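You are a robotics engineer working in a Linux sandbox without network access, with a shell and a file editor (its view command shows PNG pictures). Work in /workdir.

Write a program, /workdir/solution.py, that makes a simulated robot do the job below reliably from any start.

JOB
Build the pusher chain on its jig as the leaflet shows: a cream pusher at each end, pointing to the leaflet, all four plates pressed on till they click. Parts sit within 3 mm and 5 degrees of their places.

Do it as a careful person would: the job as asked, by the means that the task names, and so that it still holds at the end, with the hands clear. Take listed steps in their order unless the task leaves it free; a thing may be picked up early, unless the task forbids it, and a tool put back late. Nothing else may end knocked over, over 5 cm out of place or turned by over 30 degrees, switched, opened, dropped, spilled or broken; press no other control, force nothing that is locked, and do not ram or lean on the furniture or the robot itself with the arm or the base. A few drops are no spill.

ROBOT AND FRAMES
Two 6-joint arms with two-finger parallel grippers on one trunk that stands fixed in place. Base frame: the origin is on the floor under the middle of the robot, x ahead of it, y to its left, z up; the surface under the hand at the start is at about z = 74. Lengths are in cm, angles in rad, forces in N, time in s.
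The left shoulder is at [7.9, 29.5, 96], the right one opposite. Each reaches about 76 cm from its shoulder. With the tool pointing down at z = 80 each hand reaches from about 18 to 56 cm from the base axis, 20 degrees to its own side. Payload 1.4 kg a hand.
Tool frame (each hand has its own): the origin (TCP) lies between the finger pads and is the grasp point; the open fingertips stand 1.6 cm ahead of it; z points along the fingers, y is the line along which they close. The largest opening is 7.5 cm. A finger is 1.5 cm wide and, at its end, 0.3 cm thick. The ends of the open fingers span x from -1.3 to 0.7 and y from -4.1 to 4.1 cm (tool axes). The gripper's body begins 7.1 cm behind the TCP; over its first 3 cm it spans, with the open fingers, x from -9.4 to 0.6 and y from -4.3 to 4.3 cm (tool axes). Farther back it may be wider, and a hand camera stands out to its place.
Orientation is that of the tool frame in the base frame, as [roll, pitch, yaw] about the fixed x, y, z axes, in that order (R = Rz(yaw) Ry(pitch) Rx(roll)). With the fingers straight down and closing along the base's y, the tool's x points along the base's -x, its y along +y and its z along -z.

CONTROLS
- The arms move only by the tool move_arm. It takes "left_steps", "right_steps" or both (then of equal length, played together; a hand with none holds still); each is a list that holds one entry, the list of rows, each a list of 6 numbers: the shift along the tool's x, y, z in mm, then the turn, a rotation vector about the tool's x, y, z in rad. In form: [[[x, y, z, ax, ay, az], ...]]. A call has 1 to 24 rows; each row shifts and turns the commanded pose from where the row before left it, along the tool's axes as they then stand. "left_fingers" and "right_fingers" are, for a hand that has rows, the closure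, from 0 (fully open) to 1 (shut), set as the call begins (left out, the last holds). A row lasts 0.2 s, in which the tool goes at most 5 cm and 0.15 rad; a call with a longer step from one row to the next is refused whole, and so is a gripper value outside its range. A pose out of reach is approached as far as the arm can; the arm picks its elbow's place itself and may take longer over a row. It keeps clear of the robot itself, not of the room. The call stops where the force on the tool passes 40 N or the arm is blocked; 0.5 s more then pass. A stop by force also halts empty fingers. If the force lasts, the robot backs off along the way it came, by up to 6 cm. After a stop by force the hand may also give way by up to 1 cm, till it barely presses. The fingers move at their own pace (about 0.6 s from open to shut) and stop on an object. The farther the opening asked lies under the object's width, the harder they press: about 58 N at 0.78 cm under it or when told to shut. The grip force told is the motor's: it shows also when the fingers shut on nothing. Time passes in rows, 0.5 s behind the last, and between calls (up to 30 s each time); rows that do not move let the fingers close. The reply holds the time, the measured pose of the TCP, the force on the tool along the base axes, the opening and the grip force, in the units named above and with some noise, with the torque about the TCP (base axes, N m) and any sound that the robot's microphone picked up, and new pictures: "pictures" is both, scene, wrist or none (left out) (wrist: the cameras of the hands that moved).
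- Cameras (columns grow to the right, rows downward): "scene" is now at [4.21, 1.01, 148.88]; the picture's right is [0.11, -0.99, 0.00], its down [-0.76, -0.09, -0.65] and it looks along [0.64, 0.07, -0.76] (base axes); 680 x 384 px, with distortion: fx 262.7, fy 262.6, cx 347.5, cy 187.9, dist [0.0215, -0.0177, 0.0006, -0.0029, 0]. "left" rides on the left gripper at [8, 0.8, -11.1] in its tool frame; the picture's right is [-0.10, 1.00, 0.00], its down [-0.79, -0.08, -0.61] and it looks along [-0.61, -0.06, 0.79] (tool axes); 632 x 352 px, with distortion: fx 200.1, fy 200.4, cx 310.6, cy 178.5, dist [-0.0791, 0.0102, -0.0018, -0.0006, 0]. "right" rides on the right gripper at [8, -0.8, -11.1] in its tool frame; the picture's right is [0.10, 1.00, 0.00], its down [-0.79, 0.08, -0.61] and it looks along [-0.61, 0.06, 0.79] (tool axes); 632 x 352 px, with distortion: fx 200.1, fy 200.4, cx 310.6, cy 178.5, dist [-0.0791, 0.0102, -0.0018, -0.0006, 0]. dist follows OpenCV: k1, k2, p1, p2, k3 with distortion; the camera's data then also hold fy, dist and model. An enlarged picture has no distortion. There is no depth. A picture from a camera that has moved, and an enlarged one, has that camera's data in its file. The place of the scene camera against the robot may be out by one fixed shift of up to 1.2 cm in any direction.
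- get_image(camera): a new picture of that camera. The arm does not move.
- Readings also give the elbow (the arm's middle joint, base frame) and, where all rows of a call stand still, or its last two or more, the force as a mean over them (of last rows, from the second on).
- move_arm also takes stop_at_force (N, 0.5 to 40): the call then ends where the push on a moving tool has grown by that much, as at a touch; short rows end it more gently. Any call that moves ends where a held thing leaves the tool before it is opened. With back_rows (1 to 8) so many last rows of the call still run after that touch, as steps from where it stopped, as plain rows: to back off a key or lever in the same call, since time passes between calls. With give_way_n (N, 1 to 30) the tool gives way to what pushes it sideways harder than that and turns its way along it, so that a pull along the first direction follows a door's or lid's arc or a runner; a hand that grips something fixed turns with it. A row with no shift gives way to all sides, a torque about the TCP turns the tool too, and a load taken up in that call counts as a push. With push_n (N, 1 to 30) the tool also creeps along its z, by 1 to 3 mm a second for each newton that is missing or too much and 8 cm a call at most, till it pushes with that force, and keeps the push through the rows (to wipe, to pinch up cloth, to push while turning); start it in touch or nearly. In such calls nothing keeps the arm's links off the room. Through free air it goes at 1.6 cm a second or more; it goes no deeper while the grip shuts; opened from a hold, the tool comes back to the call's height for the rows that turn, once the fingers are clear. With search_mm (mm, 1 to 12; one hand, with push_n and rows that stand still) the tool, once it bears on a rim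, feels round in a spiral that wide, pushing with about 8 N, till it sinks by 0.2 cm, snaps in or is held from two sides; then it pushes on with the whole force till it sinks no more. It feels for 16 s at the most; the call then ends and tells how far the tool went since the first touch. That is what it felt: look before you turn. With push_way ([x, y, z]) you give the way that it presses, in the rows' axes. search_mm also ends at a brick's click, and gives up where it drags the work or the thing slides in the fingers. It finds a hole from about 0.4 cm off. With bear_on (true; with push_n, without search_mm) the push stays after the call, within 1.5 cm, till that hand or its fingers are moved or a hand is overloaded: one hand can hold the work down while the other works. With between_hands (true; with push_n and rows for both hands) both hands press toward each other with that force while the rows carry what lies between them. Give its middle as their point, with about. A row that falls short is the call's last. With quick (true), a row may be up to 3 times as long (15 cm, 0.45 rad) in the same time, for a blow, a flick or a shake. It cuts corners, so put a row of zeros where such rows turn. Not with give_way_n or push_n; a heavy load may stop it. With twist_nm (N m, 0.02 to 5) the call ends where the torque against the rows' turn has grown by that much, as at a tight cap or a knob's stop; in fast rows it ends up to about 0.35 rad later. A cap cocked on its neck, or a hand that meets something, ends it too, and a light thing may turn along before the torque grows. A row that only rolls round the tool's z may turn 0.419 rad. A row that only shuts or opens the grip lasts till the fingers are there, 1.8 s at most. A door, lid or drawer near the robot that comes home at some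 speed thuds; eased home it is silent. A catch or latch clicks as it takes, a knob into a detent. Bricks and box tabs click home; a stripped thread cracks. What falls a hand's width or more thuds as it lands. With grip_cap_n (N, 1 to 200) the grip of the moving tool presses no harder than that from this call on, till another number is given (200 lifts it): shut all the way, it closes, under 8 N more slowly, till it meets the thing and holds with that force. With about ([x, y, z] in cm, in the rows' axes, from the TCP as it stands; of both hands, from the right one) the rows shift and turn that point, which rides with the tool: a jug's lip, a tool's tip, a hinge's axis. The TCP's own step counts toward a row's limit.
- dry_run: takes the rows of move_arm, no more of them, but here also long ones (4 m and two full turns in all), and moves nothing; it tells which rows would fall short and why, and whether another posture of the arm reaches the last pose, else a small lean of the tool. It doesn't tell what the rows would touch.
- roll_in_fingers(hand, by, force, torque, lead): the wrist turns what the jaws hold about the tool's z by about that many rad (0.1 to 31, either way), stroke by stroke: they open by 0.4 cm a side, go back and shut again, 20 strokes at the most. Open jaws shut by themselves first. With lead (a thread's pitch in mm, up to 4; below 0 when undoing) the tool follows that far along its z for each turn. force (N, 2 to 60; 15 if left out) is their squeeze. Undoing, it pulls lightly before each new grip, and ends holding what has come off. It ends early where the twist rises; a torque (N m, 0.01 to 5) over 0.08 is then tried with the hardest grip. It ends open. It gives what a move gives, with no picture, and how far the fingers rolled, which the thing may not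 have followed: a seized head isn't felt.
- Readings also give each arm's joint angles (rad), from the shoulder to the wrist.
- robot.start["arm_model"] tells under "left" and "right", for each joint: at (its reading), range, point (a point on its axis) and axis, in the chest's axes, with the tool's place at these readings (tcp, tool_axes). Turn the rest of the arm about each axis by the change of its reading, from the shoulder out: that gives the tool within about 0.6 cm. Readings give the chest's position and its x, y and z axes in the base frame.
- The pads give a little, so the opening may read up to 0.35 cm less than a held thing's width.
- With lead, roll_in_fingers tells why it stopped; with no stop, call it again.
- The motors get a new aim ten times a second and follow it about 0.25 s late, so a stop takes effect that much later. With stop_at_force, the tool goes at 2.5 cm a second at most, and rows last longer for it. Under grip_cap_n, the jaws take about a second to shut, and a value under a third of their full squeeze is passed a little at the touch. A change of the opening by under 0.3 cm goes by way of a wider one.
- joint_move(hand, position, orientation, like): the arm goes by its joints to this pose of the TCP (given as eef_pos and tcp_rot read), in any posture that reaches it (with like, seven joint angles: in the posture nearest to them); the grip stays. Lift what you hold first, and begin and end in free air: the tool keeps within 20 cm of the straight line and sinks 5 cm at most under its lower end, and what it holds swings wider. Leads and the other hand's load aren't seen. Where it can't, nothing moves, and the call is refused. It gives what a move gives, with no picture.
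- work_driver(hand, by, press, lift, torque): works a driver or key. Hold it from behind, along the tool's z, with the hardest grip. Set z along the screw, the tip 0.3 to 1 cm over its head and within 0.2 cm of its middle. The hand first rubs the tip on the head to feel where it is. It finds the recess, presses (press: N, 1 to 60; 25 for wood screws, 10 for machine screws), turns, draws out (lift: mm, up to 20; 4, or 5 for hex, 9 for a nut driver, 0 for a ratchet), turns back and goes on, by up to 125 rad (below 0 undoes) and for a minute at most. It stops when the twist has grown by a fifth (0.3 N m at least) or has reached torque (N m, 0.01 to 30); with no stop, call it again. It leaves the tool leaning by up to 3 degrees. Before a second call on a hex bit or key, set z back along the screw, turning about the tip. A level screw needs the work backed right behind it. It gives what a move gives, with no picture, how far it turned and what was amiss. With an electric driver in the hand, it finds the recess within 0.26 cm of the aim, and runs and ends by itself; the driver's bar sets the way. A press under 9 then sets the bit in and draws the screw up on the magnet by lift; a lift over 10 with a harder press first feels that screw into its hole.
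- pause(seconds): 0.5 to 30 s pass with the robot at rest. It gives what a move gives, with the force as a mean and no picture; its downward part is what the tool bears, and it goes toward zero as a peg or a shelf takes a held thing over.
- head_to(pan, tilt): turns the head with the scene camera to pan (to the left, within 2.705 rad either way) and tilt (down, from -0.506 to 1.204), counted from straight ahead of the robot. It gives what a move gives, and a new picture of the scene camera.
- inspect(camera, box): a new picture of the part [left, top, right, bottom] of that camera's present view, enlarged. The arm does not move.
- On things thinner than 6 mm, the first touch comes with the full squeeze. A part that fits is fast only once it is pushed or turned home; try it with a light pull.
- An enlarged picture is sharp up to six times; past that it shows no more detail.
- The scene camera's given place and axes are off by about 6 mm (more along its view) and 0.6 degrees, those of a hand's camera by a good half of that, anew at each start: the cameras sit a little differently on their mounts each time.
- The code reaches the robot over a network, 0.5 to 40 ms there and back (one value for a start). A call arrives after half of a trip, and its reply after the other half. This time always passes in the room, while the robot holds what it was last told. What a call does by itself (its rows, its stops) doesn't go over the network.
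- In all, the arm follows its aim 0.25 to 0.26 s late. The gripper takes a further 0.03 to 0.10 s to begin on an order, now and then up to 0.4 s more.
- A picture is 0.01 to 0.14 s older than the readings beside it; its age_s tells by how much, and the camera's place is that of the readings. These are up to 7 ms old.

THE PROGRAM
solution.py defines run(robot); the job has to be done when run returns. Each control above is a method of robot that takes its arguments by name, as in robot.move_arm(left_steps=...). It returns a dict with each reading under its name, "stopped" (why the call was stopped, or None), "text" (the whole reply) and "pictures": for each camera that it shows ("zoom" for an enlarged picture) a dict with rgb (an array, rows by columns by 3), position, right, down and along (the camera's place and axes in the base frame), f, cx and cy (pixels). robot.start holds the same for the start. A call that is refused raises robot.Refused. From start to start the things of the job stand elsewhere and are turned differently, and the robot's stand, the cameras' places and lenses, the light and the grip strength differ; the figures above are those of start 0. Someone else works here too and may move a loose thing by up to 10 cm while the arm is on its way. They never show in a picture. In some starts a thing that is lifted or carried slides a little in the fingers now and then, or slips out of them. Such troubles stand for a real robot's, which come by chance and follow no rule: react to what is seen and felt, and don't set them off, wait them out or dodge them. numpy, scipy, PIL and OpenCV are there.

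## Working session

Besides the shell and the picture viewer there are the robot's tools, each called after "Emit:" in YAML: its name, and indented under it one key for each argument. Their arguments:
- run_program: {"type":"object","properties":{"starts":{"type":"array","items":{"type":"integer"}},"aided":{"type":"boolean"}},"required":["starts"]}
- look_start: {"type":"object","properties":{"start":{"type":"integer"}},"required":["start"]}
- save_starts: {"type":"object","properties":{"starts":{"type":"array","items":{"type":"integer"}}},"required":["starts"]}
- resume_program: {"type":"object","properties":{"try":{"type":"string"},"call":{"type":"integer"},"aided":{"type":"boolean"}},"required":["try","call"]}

Start 0 reads:
t: 0.0
left_eef_pos: [32.68, 22.49, 100.06]
left_tcp_rot: [3.131, 0.01, -3.142]
left_wrist_force: [0.0, 0.3, -0.1]
left_moment: [0.0, -0.03, -0.01]
left_finger_gap: 7.51
left_grip_force: 0.1
left_joint angles: [0.243, 0.178, 0.0, 1.548, 1.408, 1.583, 0.241]
left_elbow: [12.52, 28.4, 121.99]
right_eef_pos: [28.95, -41.92, 96.8]
right_tcp_rot: [-3.131, -0.005, 3.138]
right_wrist_force: [-0.5, -1.1, 0.7]
right_moment: [-0.04, 0.01, 0.01]
right_finger_gap: 7.51
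right_grip_force: 0.0
right_joint angles: [-0.405, 0.101, 0.0, 1.768, 1.274, 1.581, -0.401]
right_elbow: [10.31, -31.79, 122.29]
chest position: [0.0, 0.01, 95.99]
chest axes: [[1.0, -0.0004, 0.0], [0.0004, 1.0, 0.0], [0.0, 0.0, 1.0]]
head pan, tilt: [0.113, 0.869]
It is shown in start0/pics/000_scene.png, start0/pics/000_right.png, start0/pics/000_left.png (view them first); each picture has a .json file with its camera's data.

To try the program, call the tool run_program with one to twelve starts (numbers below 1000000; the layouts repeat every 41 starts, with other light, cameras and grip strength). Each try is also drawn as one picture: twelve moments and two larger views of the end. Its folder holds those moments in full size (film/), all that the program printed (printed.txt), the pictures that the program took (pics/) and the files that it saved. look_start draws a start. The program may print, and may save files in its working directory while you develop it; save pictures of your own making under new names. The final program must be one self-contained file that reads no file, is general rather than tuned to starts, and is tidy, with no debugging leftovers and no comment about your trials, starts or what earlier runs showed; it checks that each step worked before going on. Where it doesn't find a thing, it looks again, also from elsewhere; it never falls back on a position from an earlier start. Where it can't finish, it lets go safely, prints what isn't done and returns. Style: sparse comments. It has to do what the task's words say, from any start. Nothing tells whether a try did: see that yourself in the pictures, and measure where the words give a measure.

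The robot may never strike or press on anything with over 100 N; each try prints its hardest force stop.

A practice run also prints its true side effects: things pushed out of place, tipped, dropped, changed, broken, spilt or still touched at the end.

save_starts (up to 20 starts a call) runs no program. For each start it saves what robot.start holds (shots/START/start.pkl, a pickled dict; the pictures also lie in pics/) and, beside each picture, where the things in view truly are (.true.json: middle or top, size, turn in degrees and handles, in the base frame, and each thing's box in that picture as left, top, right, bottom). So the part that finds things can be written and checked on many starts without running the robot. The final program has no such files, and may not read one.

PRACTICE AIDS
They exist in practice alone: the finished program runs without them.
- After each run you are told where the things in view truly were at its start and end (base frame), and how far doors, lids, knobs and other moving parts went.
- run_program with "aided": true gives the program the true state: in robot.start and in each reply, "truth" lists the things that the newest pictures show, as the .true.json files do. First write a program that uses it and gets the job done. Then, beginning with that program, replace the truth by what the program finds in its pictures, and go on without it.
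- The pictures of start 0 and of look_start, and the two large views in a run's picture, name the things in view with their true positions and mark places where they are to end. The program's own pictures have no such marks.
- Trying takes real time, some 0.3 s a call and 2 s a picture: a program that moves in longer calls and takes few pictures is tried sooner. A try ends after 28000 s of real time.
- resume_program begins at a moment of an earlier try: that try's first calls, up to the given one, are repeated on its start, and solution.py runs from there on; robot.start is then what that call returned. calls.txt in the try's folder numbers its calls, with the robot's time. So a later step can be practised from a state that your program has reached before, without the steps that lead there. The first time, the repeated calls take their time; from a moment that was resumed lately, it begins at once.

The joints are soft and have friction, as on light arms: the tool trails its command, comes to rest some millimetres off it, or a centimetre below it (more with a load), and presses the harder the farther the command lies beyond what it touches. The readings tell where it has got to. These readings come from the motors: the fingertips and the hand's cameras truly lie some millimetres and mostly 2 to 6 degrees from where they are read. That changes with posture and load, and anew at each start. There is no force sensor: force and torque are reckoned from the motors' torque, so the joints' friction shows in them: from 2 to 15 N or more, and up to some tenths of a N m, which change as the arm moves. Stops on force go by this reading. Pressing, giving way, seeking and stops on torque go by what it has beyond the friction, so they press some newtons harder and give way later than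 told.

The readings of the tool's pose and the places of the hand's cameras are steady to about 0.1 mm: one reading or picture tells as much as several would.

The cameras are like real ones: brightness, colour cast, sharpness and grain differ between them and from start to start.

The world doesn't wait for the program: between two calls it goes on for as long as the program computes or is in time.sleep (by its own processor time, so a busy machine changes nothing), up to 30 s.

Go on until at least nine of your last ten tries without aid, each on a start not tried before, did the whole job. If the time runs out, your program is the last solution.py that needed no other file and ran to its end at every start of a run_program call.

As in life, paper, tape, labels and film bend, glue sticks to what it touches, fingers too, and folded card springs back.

```bash
cd /workdir; ls -laR . | head -50; cat start0/pics/*.json; nproc; python3 --version
```

```text
.:
total 16
drwxr-xr-x  4 agent agent 4096 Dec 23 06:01 .
drwxr-xr-x 22 root  root  4096 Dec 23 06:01 ..
drwxr-xr-x  2 agent agent 4096 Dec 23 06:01 pics
drwxr-xr-x  3 agent agent 4096 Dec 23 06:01 start0

./pics:
total 8
drwxr-xr-x 2 agent agent 4096 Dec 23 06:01 .
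drwxr-xr-x 4 agent agent 4096 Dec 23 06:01 ..

./start0:
total 12
drwxr-xr-x 3 agent agent 4096 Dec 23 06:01 .
drwxr-xr-x 4 agent agent 4096 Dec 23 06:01 ..
drwxr-xr-x 2 agent agent 4096 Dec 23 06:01 pics

./start0/pics:
total 880
drwxr-xr-x 2 agent agent   4096 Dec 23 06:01 .
drwxr-xr-x 3 agent agent   4096 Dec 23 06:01 ..
-rw-r--r-- 1 agent agent    276 Jan  1  1970 000_left.json
-rw-r--r-- 1 agent agent 297124 Jan  1  1970 000_left.png
-rw-r--r-- 1 agent agent    278 Jan  1  1970 000_right.json
-rw-r--r-- 1 agent agent 265621 Jan  1  1970 000_right.png
-rw-r--r-- 1 agent agent    271 Jan  1  1970 000_scene.json
-rw-r--r-- 1 agent agent 313538 Jan  1  1970 000_scene.png
{"position": [24.5, 23.17, 111.06], "right": [0.0971, 0.9952, 0.0117], "down": [0.7804, -0.0834, 0.6197], "along": [0.6177, -0.0511, -0.7847], "f": 200.1, "cx": 310.6, "cy": 178.5, "fy": 200.4, "dist": [-0.0791, 0.0102, -0.0018, -0.0006, 0], "model": "radial", "age_s": 0.056}{"position": [21.03, -42.53, 107.91], "right": [-0.0957, 0.9954, -0.0088], "down": [0.7895, 0.0812, 0.6084], "along": [0.6063, 0.0512, -0.7935], "f": 200.1, "cx": 310.6, "cy": 178.5, "fy": 200.4, "dist": [-0.0791, 0.0102, -0.0018, -0.0006, 0], "model": "radial", "age_s": 0.035}{"position": [4.21, 1.01, 148.88], "right": [0.1135, -0.9935, 0.0], "down": [-0.7591, -0.0867, -0.6452], "along": [0.641, 0.0732, -0.764], "f": 262.7, "cx": 347.5, "cy": 187.9, "fy": 262.6, "dist": [0.0215, -0.0177, 0.0006, -0.0029, 0], "model": "radial", "age_s": 0.046}2
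Python 3.13.15
```

View /workdir/start0/pics/000_scene.png

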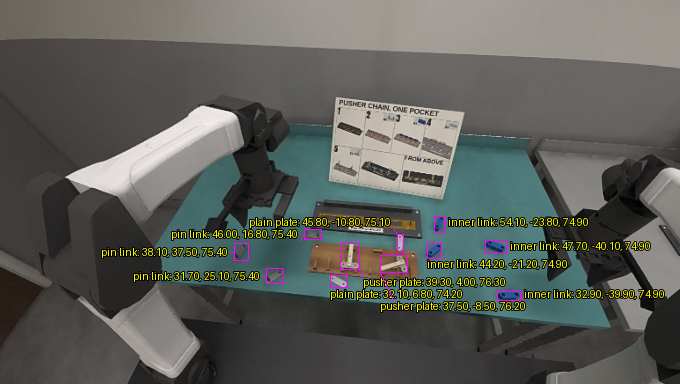

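View /workdir/start0/pics/000_left.png

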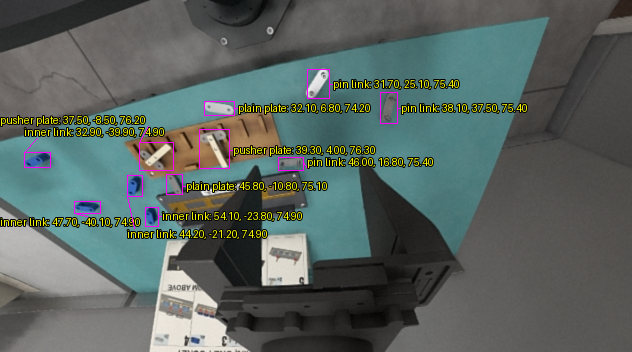

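View /workdir/start0/pics/000_right.png

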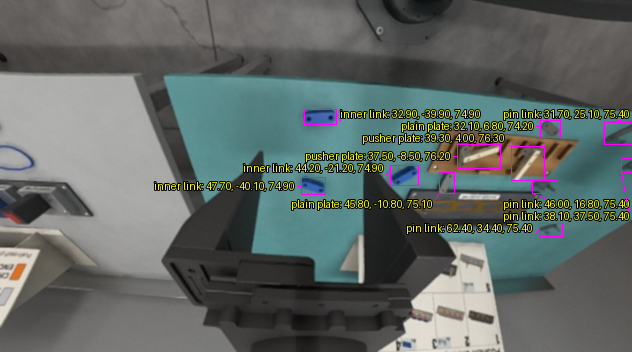

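Emit:
save_starts:
  starts: [0,1,2,3,4,5,6,7,8,9,10,11,12,13,14,15,16,17,18,19]

```text
shots/0: start.pkl, pics/000_scene.true.json, pics/000_right.true.json, pics/000_left.true.json
shots/1: start.pkl, pics/000_scene.true.json, pics/000_right.true.json, pics/000_left.true.json
shots/2: start.pkl, pics/000_scene.true.json, pics/000_right.true.json, pics/000_left.true.json
shots/3: start.pkl, pics/000_scene.true.json, pics/000_right.true.json, pics/000_left.true.json
shots/4: start.pkl, pics/000_scene.true.json, pics/000_right.true.json, pics/000_left.true.json
shots/5: start.pkl, pics/000_scene.true.json, pics/000_right.true.json, pics/000_left.true.json
shots/6: start.pkl, pics/000_scene.true.json, pics/000_right.true.json, pics/000_left.true.json
shots/7: start.pkl, pics/000_scene.true.json, pics/000_right.true.json, pics/000_left.true.json
shots/8: start.pkl, pics/000_scene.true.json, pics/000_right.true.json, pics/000_left.true.json
shots/9: start.pkl, pics/000_scene.true.json, pics/000_right.true.json, pics/000_left.true.json
shots/10: start.pkl, pics/000_scene.true.json, pics/000_right.true.json, pics/000_left.true.json
shots/11: start.pkl, pics/000_scene.true.json, pics/000_right.true.json, pics/000_left.true.json
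shots/12: start.pkl, pics/000_scene.true.json, pics/000_right.true.json, pics/000_left.true.json
shots/13: start.pkl, pics/000_scene.true.json, pics/000_right.true.json, pics/000_left.true.json
shots/14: start.pkl, pics/000_scene.true.json, pics/000_right.true.json, pics/000_left.true.json
shots/15: start.pkl, pics/000_scene.true.json, pics/000_right.true.json, pics/000_left.true.json
shots/16: start.pkl, pics/000_scene.true.json, pics/000_right.true.json, pics/000_left.true.json
shots/17: start.pkl, pics/000_scene.true.json, pics/000_right.true.json, pics/000_left.true.json
shots/18: start.pkl, pics/000_scene.true.json, pics/000_right.true.json, pics/000_left.true.json
shots/19: start.pkl, pics/000_scene.true.json, pics/000_right.true.json, pics/000_left.true.json
```

Emit:
look_start:
  start: 1

```text
t: 0.0
left_eef_pos: [30.96, 24.52, 96.91]
left_tcp_rot: [3.138, 0.004, 3.14]
left_wrist_force: [-0.6, 0.4, -0.3]
left_moment: [0.0, 0.0, 0.03]
left_finger_gap: 7.51
left_grip_force: 0.0
left_joint angles: [0.187, 0.099, 0.0, 1.763, 1.276, 1.574, 0.185]
left_elbow: [10.48, 29.1, 122.31]
right_eef_pos: [27.2, 0.19, 99.48]
right_tcp_rot: [3.133, -0.004, -3.138]
right_wrist_force: [0.0, 0.0, -0.9]
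right_moment: [-0.01, 0.02, -0.01]
right_finger_gap: 7.51
right_grip_force: 0.1
right_joint angles: [0.864, 0.499, 0.0, 1.141, 1.497, 1.564, 0.862]
right_elbow: [15.5, -18.89, 119.18]
chest position: [0.0, -0.01, 96.02]
chest axes: [[1.0, 0.0, 0.0], [0.0, 1.0, 0.0], [0.0, 0.0, 1.0]]
head pan, tilt: [0.023, 1.091]
pictures: runs/002_start1/pics/000_scene.png, runs/002_start1/pics/000_right.png, runs/002_start1/pics/000_left.png
```

```bash
cd /workdir; ls shots/0 shots/0/pics; cat shots/0/pics/000_scene.true.json; echo; python3 -c "
import pickle
d=pickle.load(open('shots/0/start.pkl','rb'))
for k,v in d.items():
    if k=='pictures':
        for c,p in v.items():
            print(c,{a:(b.shape if hasattr(b,'shape') and a=='rgb' else b) for a,b in p.items()})
    else: print(k,repr(v))
"; pip list 2>/dev/null; free -g; which gcc g++ cc
```

```text
shots/0:
pics
start.pkl

shots/0/pics:
000_left.json
000_left.png
000_left.true.json
000_right.json
000_right.png
000_right.true.json
000_scene.json
000_scene.png
000_scene.true.json
{"time_s": 0.0, "things": [{"name": "pin link", "centre": [31.7, 25.1, 75.4], "size": [5.3, 1.8, 2.8], "yaw": 135.0, "tilt": 0, "foot_top_z": [74.0, 76.8], "box": [266, 268, 283, 283]}, {"name": "inner link", "centre": [47.7, -40.1, 74.9], "size": [5.2, 1.8, 1.8], "yaw": 69.0, "tilt": 0, "foot_top_z": [74.0, 75.8], "box": [485, 240, 506, 253]}, {"name": "pin link", "centre": [46.0, 16.8, 75.4], "size": [5.3, 1.8, 2.8], "yaw": 84.0, "tilt": 0, "foot_top_z": [74.0, 76.8], "box": [304, 229, 321, 239]}, {"name": "inner link", "centre": [44.2, -21.2, 74.9], "size": [5.2, 1.8, 1.8], "yaw": -47.0, "tilt": 0, "foot_top_z": [74.0, 75.8], "box": [427, 243, 441, 258]}, {"name": "pin link", "centre": [38.1, 37.5, 75.4], "size": [5.3, 1.8, 2.8], "yaw": -14.0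, "tilt": 0, "foot_top_z": [74.0, 76.8], "box": [234, 243, 248, 260]}, {"name": "inner link", "centre": [54.1, -23.8, 74.9], "size": [5.2, 1.8, 1.8], "yaw": 153.0, "tilt": 0, "foot_top_z": [74.0, 75.8], "box": [434, 216, 444, 232]}, {"name": "pin link", "centre": [62.4, 34.4, 75.4], "size": [5.3, 1.8, 2.8], "yaw": -69.0, "tilt": 0, "foot_top_z": [74.0, 76.8]}, {"name": "inner link", "centre": [32.9, -39.9, 74.9], "size": [5.2, 1.8, 1.8], "yaw": -83.0, "tilt": 0, "foot_top_z": [74.0, 75.8], "box": [497, 291, 520, 300]}, {"name": "pusher plate", "centre": [39.3, 4.0, 76.3], "size": [5.2, 7.4, 1.3], "yaw": -90.0, "tilt": 0, "foot_top_z": [75.6, 76.9], "box": [340, 243, 359, 269]}, {"name": "plain plate", "centre": [32.1, 6.8, 74.2], "size": [5.2, 1.8, 0.3], "yaw": 69.0, "tilt": 0, "foot_top_z": [74.0, 74.3], "box": [330, 275, 347, 287]}, {"name": "plain plate", "centre": [45.8, -10.8, 75.1], "size": [5.2, 1.8, 0.3], "yaw": 177.0, "tilt": 7, "foot_top_z": [74.6, 75.5], "box": [397, 234, 403, 251]}, {"name": "pusher plate", "centre": [37.5, -8.5, 76.2], "size": [5.2, 7.4, 1.3], "yaw": 21.0, "tilt": 4, "foot_top_z": [75.2, 77.2], "box": [380, 255, 407, 272]}]}
stopped None
text 't: 0.0\nleft_eef_pos: [32.68, 22.49, 100.06]\nleft_tcp_rot: [3.131, 0.01, -3.142]\nleft_wrist_force: [0.0, 0.3, -0.1]\nleft_moment: [0.0, -0.03, -0.01]\nleft_finger_gap: 7.51\nleft_grip_force: 0.1\nleft_joint angles: [0.243, 0.178, 0.0, 1.548, 1.408, 1.583, 0.241]\nleft_elbow: [12.52, 28.4, 121.99]\nright_eef_pos: [28.95, -41.92, 96.8]\nright_tcp_rot: [-3.131, -0.005, 3.138]\nright_wrist_force: [-0.5, -1.1, 0.7]\nright_moment: [-0.04, 0.01, 0.01]\nright_finger_gap: 7.51\nright_grip_force: 0.0\nright_joint angles: [-0.405, 0.101, 0.0, 1.768, 1.274, 1.581, -0.401]\nright_elbow: [10.31, -31.79, 122.29]\nchest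 position: [0.0, 0.01, 95.99]\nchest axes: [[1.0, -0.0004, 0.0], [0.0004, 1.0, 0.0], [0.0, 0.0, 1.0]]\nhead pan, tilt: [0.113, 0.869]'
t 0.0
left_eef_pos [32.68, 22.49, 100.06]
left_tcp_rot [3.131, 0.01, -3.142]
left_wrist_force [0.0, 0.3, -0.1]
left_moment [0.0, -0.03, -0.01]
left_finger_gap 7.51
left_grip_force 0.1
left_joint angles [0.243, 0.178, 0.0, 1.548, 1.408, 1.583, 0.241]
left_elbow [12.52, 28.4, 121.99]
right_eef_pos [28.95, -41.92, 96.8]
right_tcp_rot [-3.131, -0.005, 3.138]
right_wrist_force [-0.5, -1.1, 0.7]
right_moment [-0.04, 0.01, 0.01]
right_finger_gap 7.51
right_grip_force 0.0
right_joint angles [-0.405, 0.101, 0.0, 1.768, 1.274, 1.581, -0.401]
right_elbow [10.31, -31.79, 122.29]
chest position [0.0, 0.01, 95.99]
chest axes [[1.0, -0.0004, 0.0], [0.0004, 1.0, 0.0], [0.0, 0.0, 1.0]]
head pan, tilt [0.113, 0.869]
scene {'position': array([  4.21,   1.01, 148.88]), 'right': array([ 0.1135, -0.9935,  0.    ]), 'down': array([-0.7591, -0.0867, -0.6452]), 'along': array([ 0.641 ,  0.0732, -0.764 ]), 'f': 262.7, 'cx': 347.5, 'cy': 187.9, 'fy': 262.6, 'dist': array([ 0.0215, -0.0177,  0.0006, -0.0029,  0.    ]), 'model': 'radial', 'age_s': 0.046, 'rgb': (384, 680, 3)}
right {'position': array([ 21.03, -42.53, 107.91]), 'right': array([-0.0957,  0.9954, -0.0088]), 'down': array([0.7895, 0.0812, 0.6084]), 'along': array([ 0.6063,  0.0512, -0.7935]), 'f': 200.1, 'cx': 310.6, 'cy': 178.5, 'fy': 200.4, 'dist': array([-0.0791,  0.0102, -0.0018, -0.0006,  0.    ]), 'model': 'radial', 'age_s': 0.035, 'rgb': (352, 632, 3)}
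left {'position': array([ 24.5 ,  23.17, 111.06]), 'right': array([0.0971, 0.9952, 0.0117]), 'down': array([ 0.7804, -0.0834,  0.6197]), 'along': array([ 0.6177, -0.0511, -0.7847]), 'f': 200.1, 'cx': 310.6, 'cy': 178.5, 'fy': 200.4, 'dist': array([-0.0791,  0.0102, -0.0018, -0.0006,  0.    ]), 'model': 'radial', 'age_s': 0.056, 'rgb': (352, 632, 3)}
arm_model {'left': {'at': [0.2419, 0.1775, 0.0, 1.54846, 1.40848, 1.58266, 0.24155], 'range': [[-2.58309, 3.01942], [-1.53589, 2.05949], [0.0, 0.0], [0.03491, 3.05433], [-1.53589, 1.53589], [0.03491, 3.10669], [-2.05949, 2.05949]], 'point': [[6.0, 30.0, -4.09], [7.94, 29.52, 0.0], [7.94, 29.52, 0.0], [12.47, 28.4, 25.99], [36.87, 22.38, 28.13], [40.76, 21.43, 20.76], [36.96, 22.41, 17.2]], 'axis': [[0.0, 0.0, -1.0], [0.2395, 0.9709, 0.0], [0.0, 0.0, 0.0], [0.2395, 0.9709, 0.0], [0.2395, 0.9709, 0.0], [0.9709, -0.2395, 0.0072], [-0.0099, -0.0098, 0.9999]], 'slides': [False, False, False, False, False, False, False], 'tcp': [32.68, 22.54, 4.06], 'tool_axes': [[-1.0, 0.0003, -0.0098], [0.0002, 1.0, 0.0099], [0.0099, 0.0098, -0.9999]]}, 'right': {'at': [-0.40474, 0.1014, 0.0, 1.76732, 1.27339, 1.58214, -0.4023], 'range': [[-2.58309, 3.01942], [-1.53589, 2.05949], [0.0, 0.0], [0.03491, 3.05433], [-1.53589, 1.53589], [0.03491, 3.10669], [-2.05949, 2.05949]], 'point': [[6.0, -30.0, -4.09], [7.84, -30.79, 0.0], [7.84, -30.79, 0.0], [10.3, -31.84, 26.26], [33.45, -41.75, 24.81], [37.07, -43.31, 17.4], [33.42, -41.79, 13.88]], 'axis': [[0.0, 0.0, 1.0], [0.3938, 0.9192, 0.0], [0.0, 0.0, 0.0], [0.3938, 0.9192, 0.0], [0.3938, 0.9192, 0.0], [-0.9192, 0.3938, 0.0006], [-0.005, -0.0102, -0.9999]], 'slides': [False, False, False, False, False, False, False], 'tcp': [28.96, -41.91, 0.8], 'tool_axes': [[-1.0, 0.0025, 0.0049], [0.0025, 0.9999, -0.0102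], [-0.005, -0.0102, -0.9999]]}}
               total        used        free      shared  buff/cache   available
Mem:               3           0           3           0           0           3
Swap:              0           0           0which: no gcc in (/usr/local/sbin:/usr/local/bin:/usr/sbin:/usr/bin:/sbin:/bin)
which: no g++ in (/usr/local/sbin:/usr/local/bin:/usr/sbin:/usr/bin:/sbin:/bin)
which: no cc in (/usr/local/sbin:/usr/local/bin:/usr/sbin:/usr/bin:/sbin:/bin)
```

View /workdir/runs/002_start1/pics/000_scene.png

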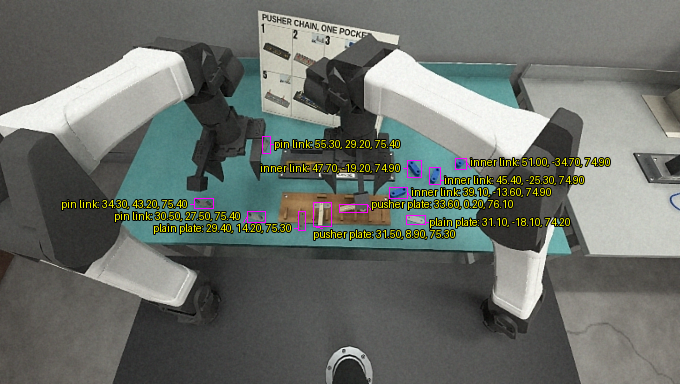

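```bash
cd /workdir; cat > solution.py <<'E'
def run(robot):
    for b in [(325,90,475,205),(330,100,400,150),(395,105,465,160),(328,140,398,190),(385,150,455,200),(300,190,430,285),(305,195,375,245),(360,195,430,245),(305,235,375,285),(360,235,430,285),(420,205,520,305),(225,215,325,295)]:
        r=robot.inspect(camera='scene',box=list(b))
        p=r['pictures']['zoom']
        print(b,{k:(v.shape if k=='rgb' else v) for k,v in p.items()})
        print(r['text'])
    print([k for k in r], dir(robot))
E
python3 -c "
import cv2,scipy,numpy;print(cv2.__version__,scipy.__version__,numpy.__version__)
import pkgutil;print([m.name for m in pkgutil.iter_modules() if 'site-packages' in str(m.module_finder)])"
```

```text
4.12.0 1.16.1 2.3.5
['OpenGL', 'PIL', 'absl', 'etils', 'fsspec', 'glfw', 'importlib_resources', 'mujoco', 'numpy', 'scipy', 'typing_extensions', 'zipp']
```

Emit:
run_program:
  starts: [0]
  aided: true

```text
start 0: the program ran to its end; ended at 0 s after 12 calls; force stops 0; side effects: none; picture: runs/003_start0/film.png
truly, at the start (base frame, cm): pin link middle [31.7, 25.1, 75.4], turned 135.0 degrees; inner link middle [47.7, -40.1, 74.9], turned 69.0 degrees; pin link middle [46.0, 16.8, 75.4], turned 84.0 degrees; inner link middle [44.2, -21.2, 74.9], turned -47.0 degrees; pin link middle [38.1, 37.5, 75.4], turned -14.0 degrees; inner link middle [54.1, -23.8, 74.9], turned 153.0 degrees; pin link middle [62.4, 34.4, 75.4], turned -69.0 degrees; inner link middle [32.9, -39.9, 74.9], turned -83.0 degrees; pusher plate middle [39.3, 4.0, 76.3], turned -90.0 degrees; plain plate middle [32.1, 6.8, 74.2], turned 69.0 degrees; plain plate middle [45.8, -10.8, 75.1], turned 177.0 degrees; pusher plate middle [37.5, -8.5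, 76.2], turned 21.0 degrees
truly, at the end (base frame, cm): pin link middle [31.7, 25.1, 75.4], turned 135.0 degrees; inner link middle [47.7, -40.1, 74.9], turned 69.0 degrees; pin link middle [46.0, 16.8, 75.4], turned 84.0 degrees; inner link middle [44.2, -21.2, 74.9], turned -47.0 degrees; pin link middle [38.1, 37.5, 75.4], turned -14.0 degrees; inner link middle [54.1, -23.8, 74.9], turned 153.0 degrees; pin link middle [62.4, 34.4, 75.4], turned -69.0 degrees; inner link middle [32.9, -39.9, 74.9], turned -83.0 degrees; pusher plate middle [39.3, 4.0, 76.3], turned -90.0 degrees; plain plate middle [32.1, 6.8, 74.2], turned 69.0 degrees; plain plate middle [45.8, -10.8, 75.1], turned 177.0 degrees; pusher plate middle [37.5, -8.5, 76.2], turned 21.0 degrees
 own
(305, 195, 375, 245) {'position': array([  4.21,   1.01, 148.88]), 'right': array([ 0.1139, -0.9935,  0.    ]), 'down': array([-0.7591, -0.087 , -0.6452]), 'along': array([ 0.641 ,  0.0735, -0.764 ]), 'f': 2023.4, 'cx': 397.4, 'cy': -54.9, 'age_s': 0.025, 'rgb': (385, 680, 3)}
7.70 times; it has an f, cx and cy of its own
(360, 195, 430, 245) {'position': array([  4.21,   1.01, 148.88]), 'right': array([ 0.1139, -0.9935,  0.    ]), 'down': array([-0.7591, -0.087 , -0.6452]), 'along': array([ 0.641 ,  0.0735, -0.764 ]), 'f': 2023.4, 'cx': -26.1, 'cy': -54.9, 'age_s': 0.055, 'rgb': (385, 680, 3)}
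7.70 times; it has an f, cx and cy of its own
(305, 235, 375, 285) {'position': array([  4.21,   1.01, 148.88]), 'right': array([ 0.1139, -0.9935,  0.    ]), 'down': array([-0.7591, -0.087 , -0.6452]), 'along': array([ 0.641 ,  0.0735, -0.764 ]), 'f': 2026.9, 'cx': 396.8, 'cy': -362.6, 'age_s': 0.032, 'rgb': (385, 680, 3)}
7.72 times; it has an f, cx and cy of its own
(360, 235, 430, 285) {'position': array([  4.21,   1.01, 148.88]), 'right': array([ 0.1139, -0.9935,  0.    ]), 'down': array([-0.7591, -0.087 , -0.6452]), 'along': array([ 0.641 ,  0.0735, -0.764 ]), 'f': 2030.5, 'cx': -27.7, 'cy': -364.0, 'age_s': 0.052, 'rgb': (385, 680, 3)}
7.73 times; it has an f, cx and cy of its own
(420, 205, 520, 305) {'position': array([  4.21,   1.01, 148.88]), 'right': array([ 0.1139, -0.9935,  0.    ]), 'down': array([-0.7591, -0.087 , -0.6452]), 'along': array([ 0.641 ,  0.0735, -0.764 ]), 'f': 1014.4, 'cx': -132.8, 'cy': -65.9, 'age_s': 0.028, 'rgb': (385, 680, 3)}
3.86 times; it has an f, cx and cy of its own
(225, 215, 325, 295) {'position': array([  4.21,   1.01, 148.88]), 'right': array([ 0.1139, -0.9935,  0.    ]), 'down': array([-0.7591, -0.087 , -0.6452]), 'along': array([ 0.641 ,  0.0735, -0.764 ]), 'f': 1266.6, 'cx': 686.5, 'cy': -129.7, 'age_s': 0.025, 'rgb': (385, 680, 3)}
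4.82 times; it has an f, cx and cy of its own
['stopped', 'text', '4.82 times; it has an f, cx and cy of its own', 'truth', 'pictures'] ['Refused', '__class__', '__delattr__', '__dict__', '__dir__', '__doc__', '__eq__', '__firstlineno__', '__format__', '__ge__', '__getattr__', '__getattribute__', '__getstate__', '__gt__', '__hash__', '__init__', '__init_subclass__', '__le__', '__lt__', '__module__', '__ne__', '__new__', '__reduce__', '__reduce_ex__', '__repr__', '__setattr__', '__sizeof__', '__static_attributes__', '__str__', '__subclasshook__', '__weakref__', '_answer', '_n', 'start']
```

```bash
cd /workdir; ls -R runs/003_start0 | head -80
```

```text
runs/003_start0:
calls.txt
film
film.png
pics
printed.txt
solution.py

runs/003_start0/film:
00_0s.png
01_0s.png
02_0s.png
03_0s.png
04_0s.png
05_0s.png
06_0s.png
07_0s.png
08_0s.png
09_0s.png
10_0s.png
11_0s.png

runs/003_start0/pics:
000_left.json
000_left.png
000_right.json
000_right.png
000_scene.json
000_scene.png
001_zoom.json
001_zoom.png
002_zoom.json
002_zoom.png
003_zoom.json
003_zoom.png
004_zoom.json
004_zoom.png
005_zoom.json
005_zoom.png
006_zoom.json
006_zoom.png
007_zoom.json
007_zoom.png
008_zoom.json
008_zoom.png
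009_zoom.json
009_zoom.png
010_zoom.json
010_zoom.png
011_zoom.json
011_zoom.png
012_zoom.json
012_zoom.png
```

View /workdir/runs/003_start0/film.png

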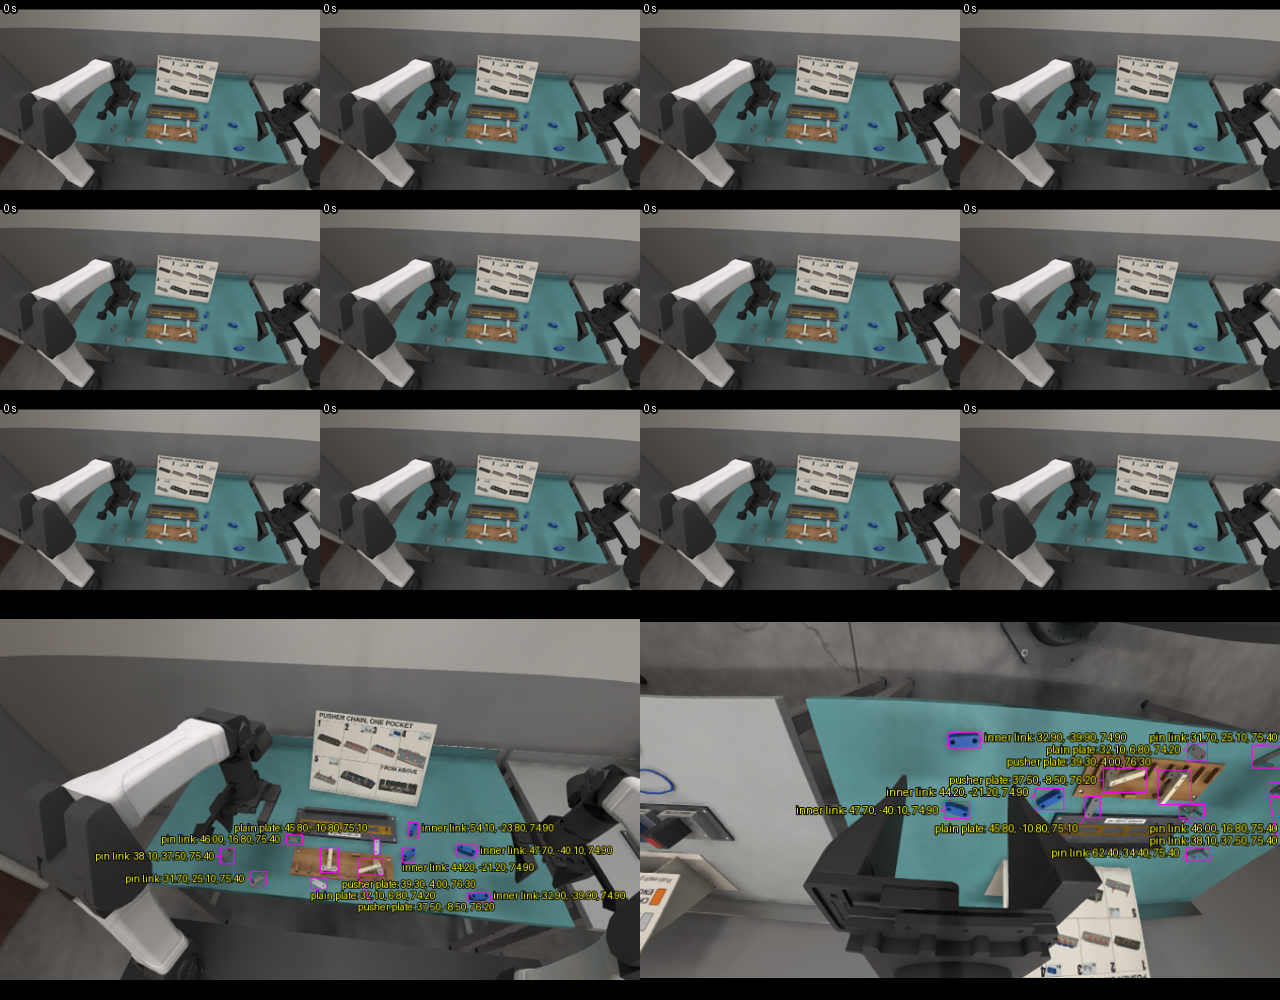

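```bash
cd /workdir; mkdir -p tmp; cat > mont.py <<'E'
import sys,cv2,numpy as np
def mont(files,out,cols=2,scale=1.0,label=True):
    ims=[]
    for f in files:
        im=cv2.imread(f) if isinstance(f,str) else f
        if scale!=1: im=cv2.resize(im,None,fx=scale,fy=scale,interpolation=cv2.INTER_AREA if scale<1 else cv2.INTER_CUBIC)
        im=im.copy()
        if label and isinstance(f,str): cv2.putText(im,f.split('/')[-1][:-4],(3,13),0,0.45,(0,255,255),1)
        ims.append(im)
    h=max(i.shape[0] for i in ims);w=max(i.shape[1] for i in ims)
    rows=(len(ims)+cols-1)//cols
    M=np.zeros((rows*h,cols*w,3),np.uint8)
    for k,i in enumerate(ims): M[k//cols*h:k//cols*h+i.shape[0],k%cols*w:k%cols*w+i.shape[1]]=i
    cv2.imwrite(out,M)
if __name__=='__main__':
    mont(sys.argv[4:],sys.argv[1],int(sys.argv[2]),float(sys.argv[3]))
E
python3 mont.py tmp/a.png 2 1 runs/003_start0/pics/00[1-6]_zoom.png;python3 mont.py tmp/b.png 2 1 runs/003_start0/pics/00[7-9]_zoom.png runs/003_start0/pics/01*_zoom.png
```

```text
(no output)
```

View /workdir/tmp/a.png

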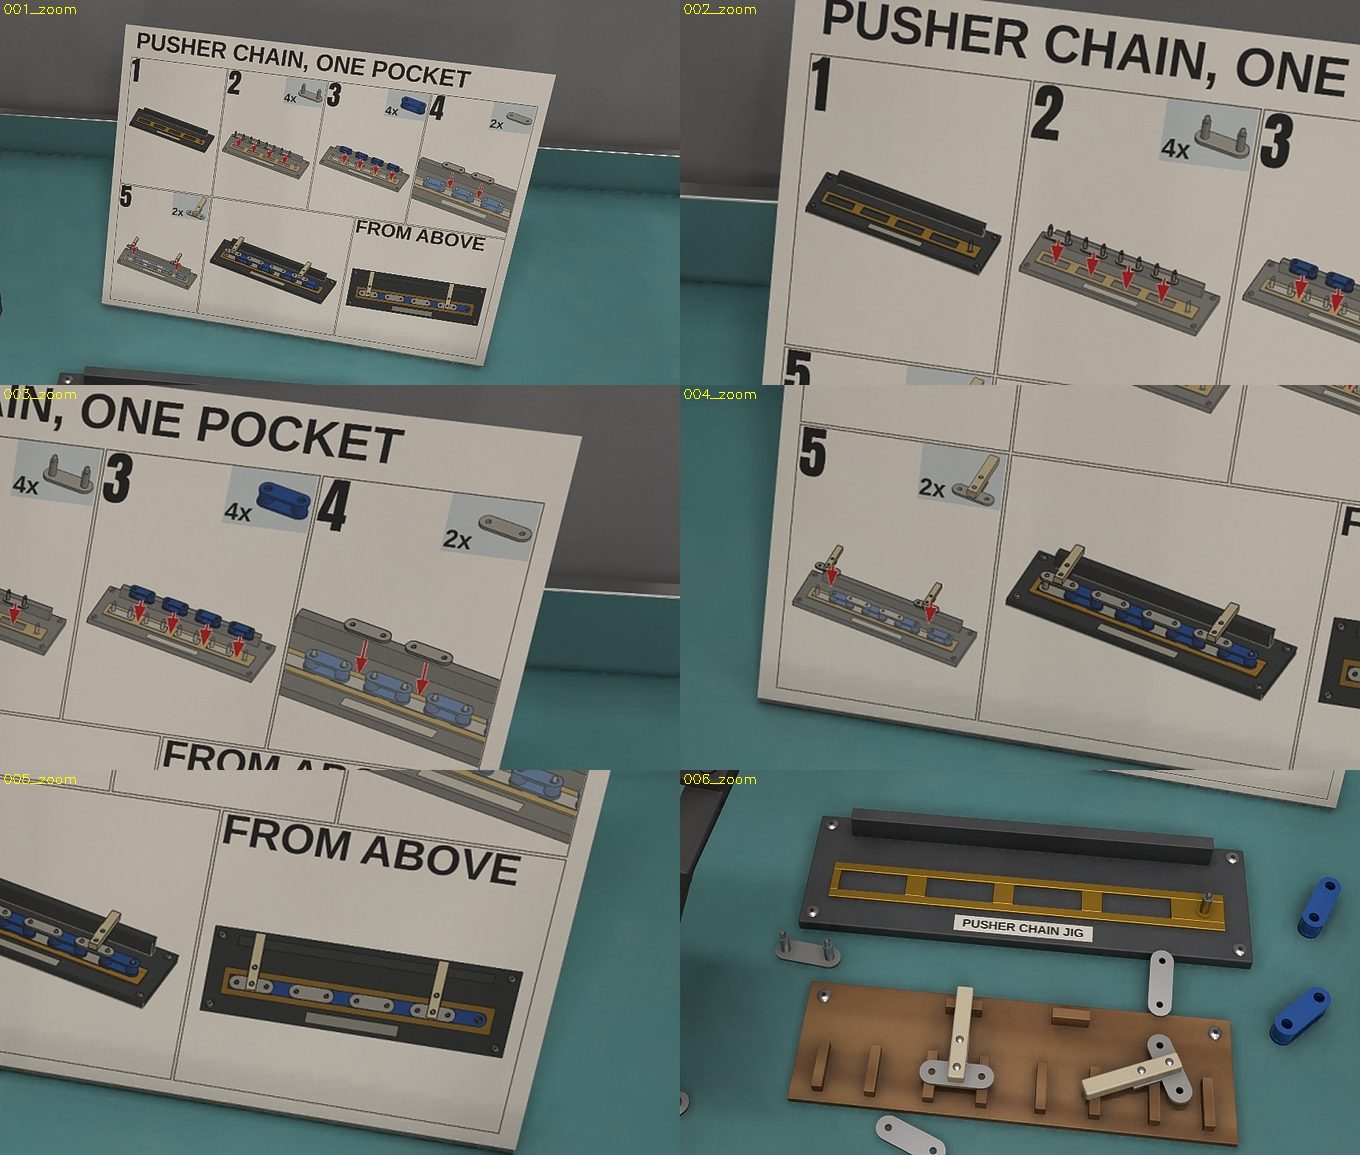

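View /workdir/tmp/b.png

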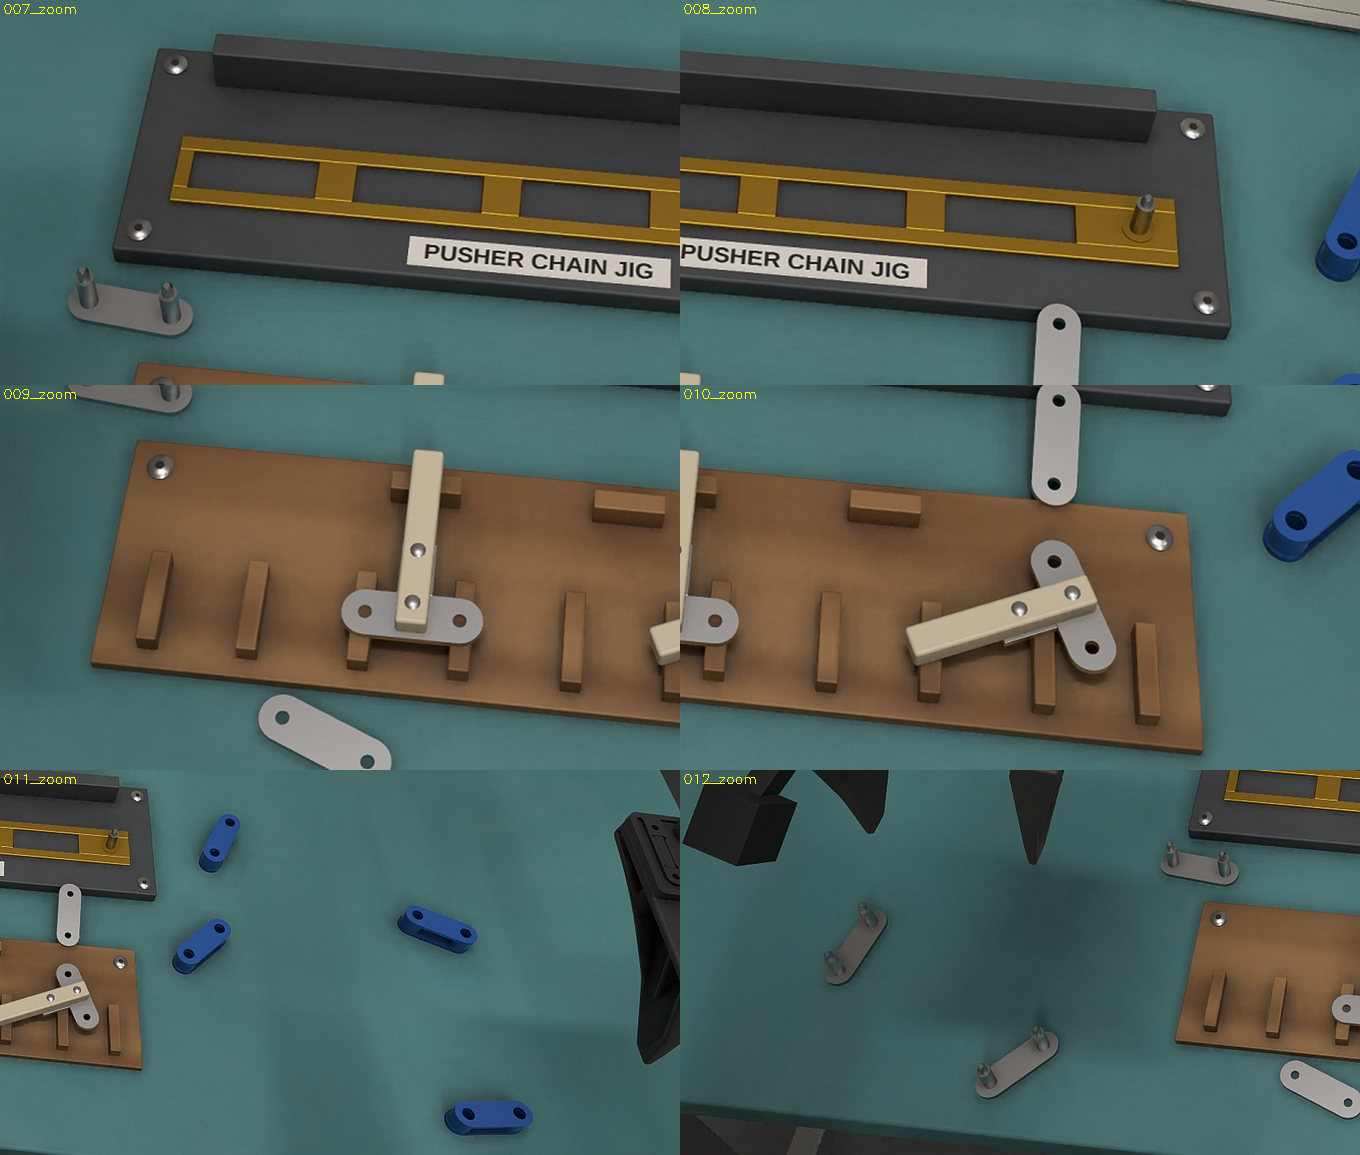

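```bash
cd /workdir; cat > survey.py <<'E'
import json,pickle,numpy as np,cv2
from mont import mont
ims=[]
for s in range(20):
    T={}
    for c in ['scene','left','right']:
        for t in json.load(open(f'shots/{s}/pics/000_{c}.true.json'))['things']:
            T[tuple(t['centre'])]=t
    d=pickle.load(open(f'shots/{s}/start.pkl','rb'))
    print('==',s,d['left_eef_pos'],d['right_eef_pos'],d['head pan, tilt'],d['chest position'])
    for n in ['pin link','inner link','plain plate','pusher plate']:
        print('  ',n,' | '.join(f"{t['centre']} y{t['yaw']:.0f}"+(f" T{t['tilt']} {t['foot_top_z']}" if t['tilt'] else '') for t in T.values() if t['name']==n))
    for t in T.values():
        if t['name'] not in ['pin link','inner link','plain plate','pusher plate']: print(t)
    ims.append(d['scene']['rgb'][:,:,::-1].copy())
    cv2.putText(ims[-1],str(s),(5,25),0,1,(0,255,255),2)
mont(ims[:10],'tmp/a.png',2);mont(ims[10:],'tmp/b.png',2)
E
python3 survey.py
```

```text
== 0 [32.68, 22.49, 100.06] [28.95, -41.92, 96.8] [0.113, 0.869] [0.0, 0.01, 95.99]
   pin link [31.7, 25.1, 75.4] y135 | [46.0, 16.8, 75.4] y84 | [38.1, 37.5, 75.4] y-14 | [62.4, 34.4, 75.4] y-69
   inner link [47.7, -40.1, 74.9] y69 | [44.2, -21.2, 74.9] y-47 | [54.1, -23.8, 74.9] y153 | [32.9, -39.9, 74.9] y-83
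   plain plate [32.1, 6.8, 74.2] y69 | [45.8, -10.8, 75.1] y177 T7 [74.6, 75.5]
   pusher plate [39.3, 4.0, 76.3] y-90 | [37.5, -8.5, 76.2] y21 T4 [75.2, 77.2]Traceback (most recent call last):
  File "/workdir/survey.py", line 15, in <module>
    ims.append(d['scene']['rgb'][:,:,::-1].copy())
               ~^^^^^^^^^
KeyError: 'scene'
```

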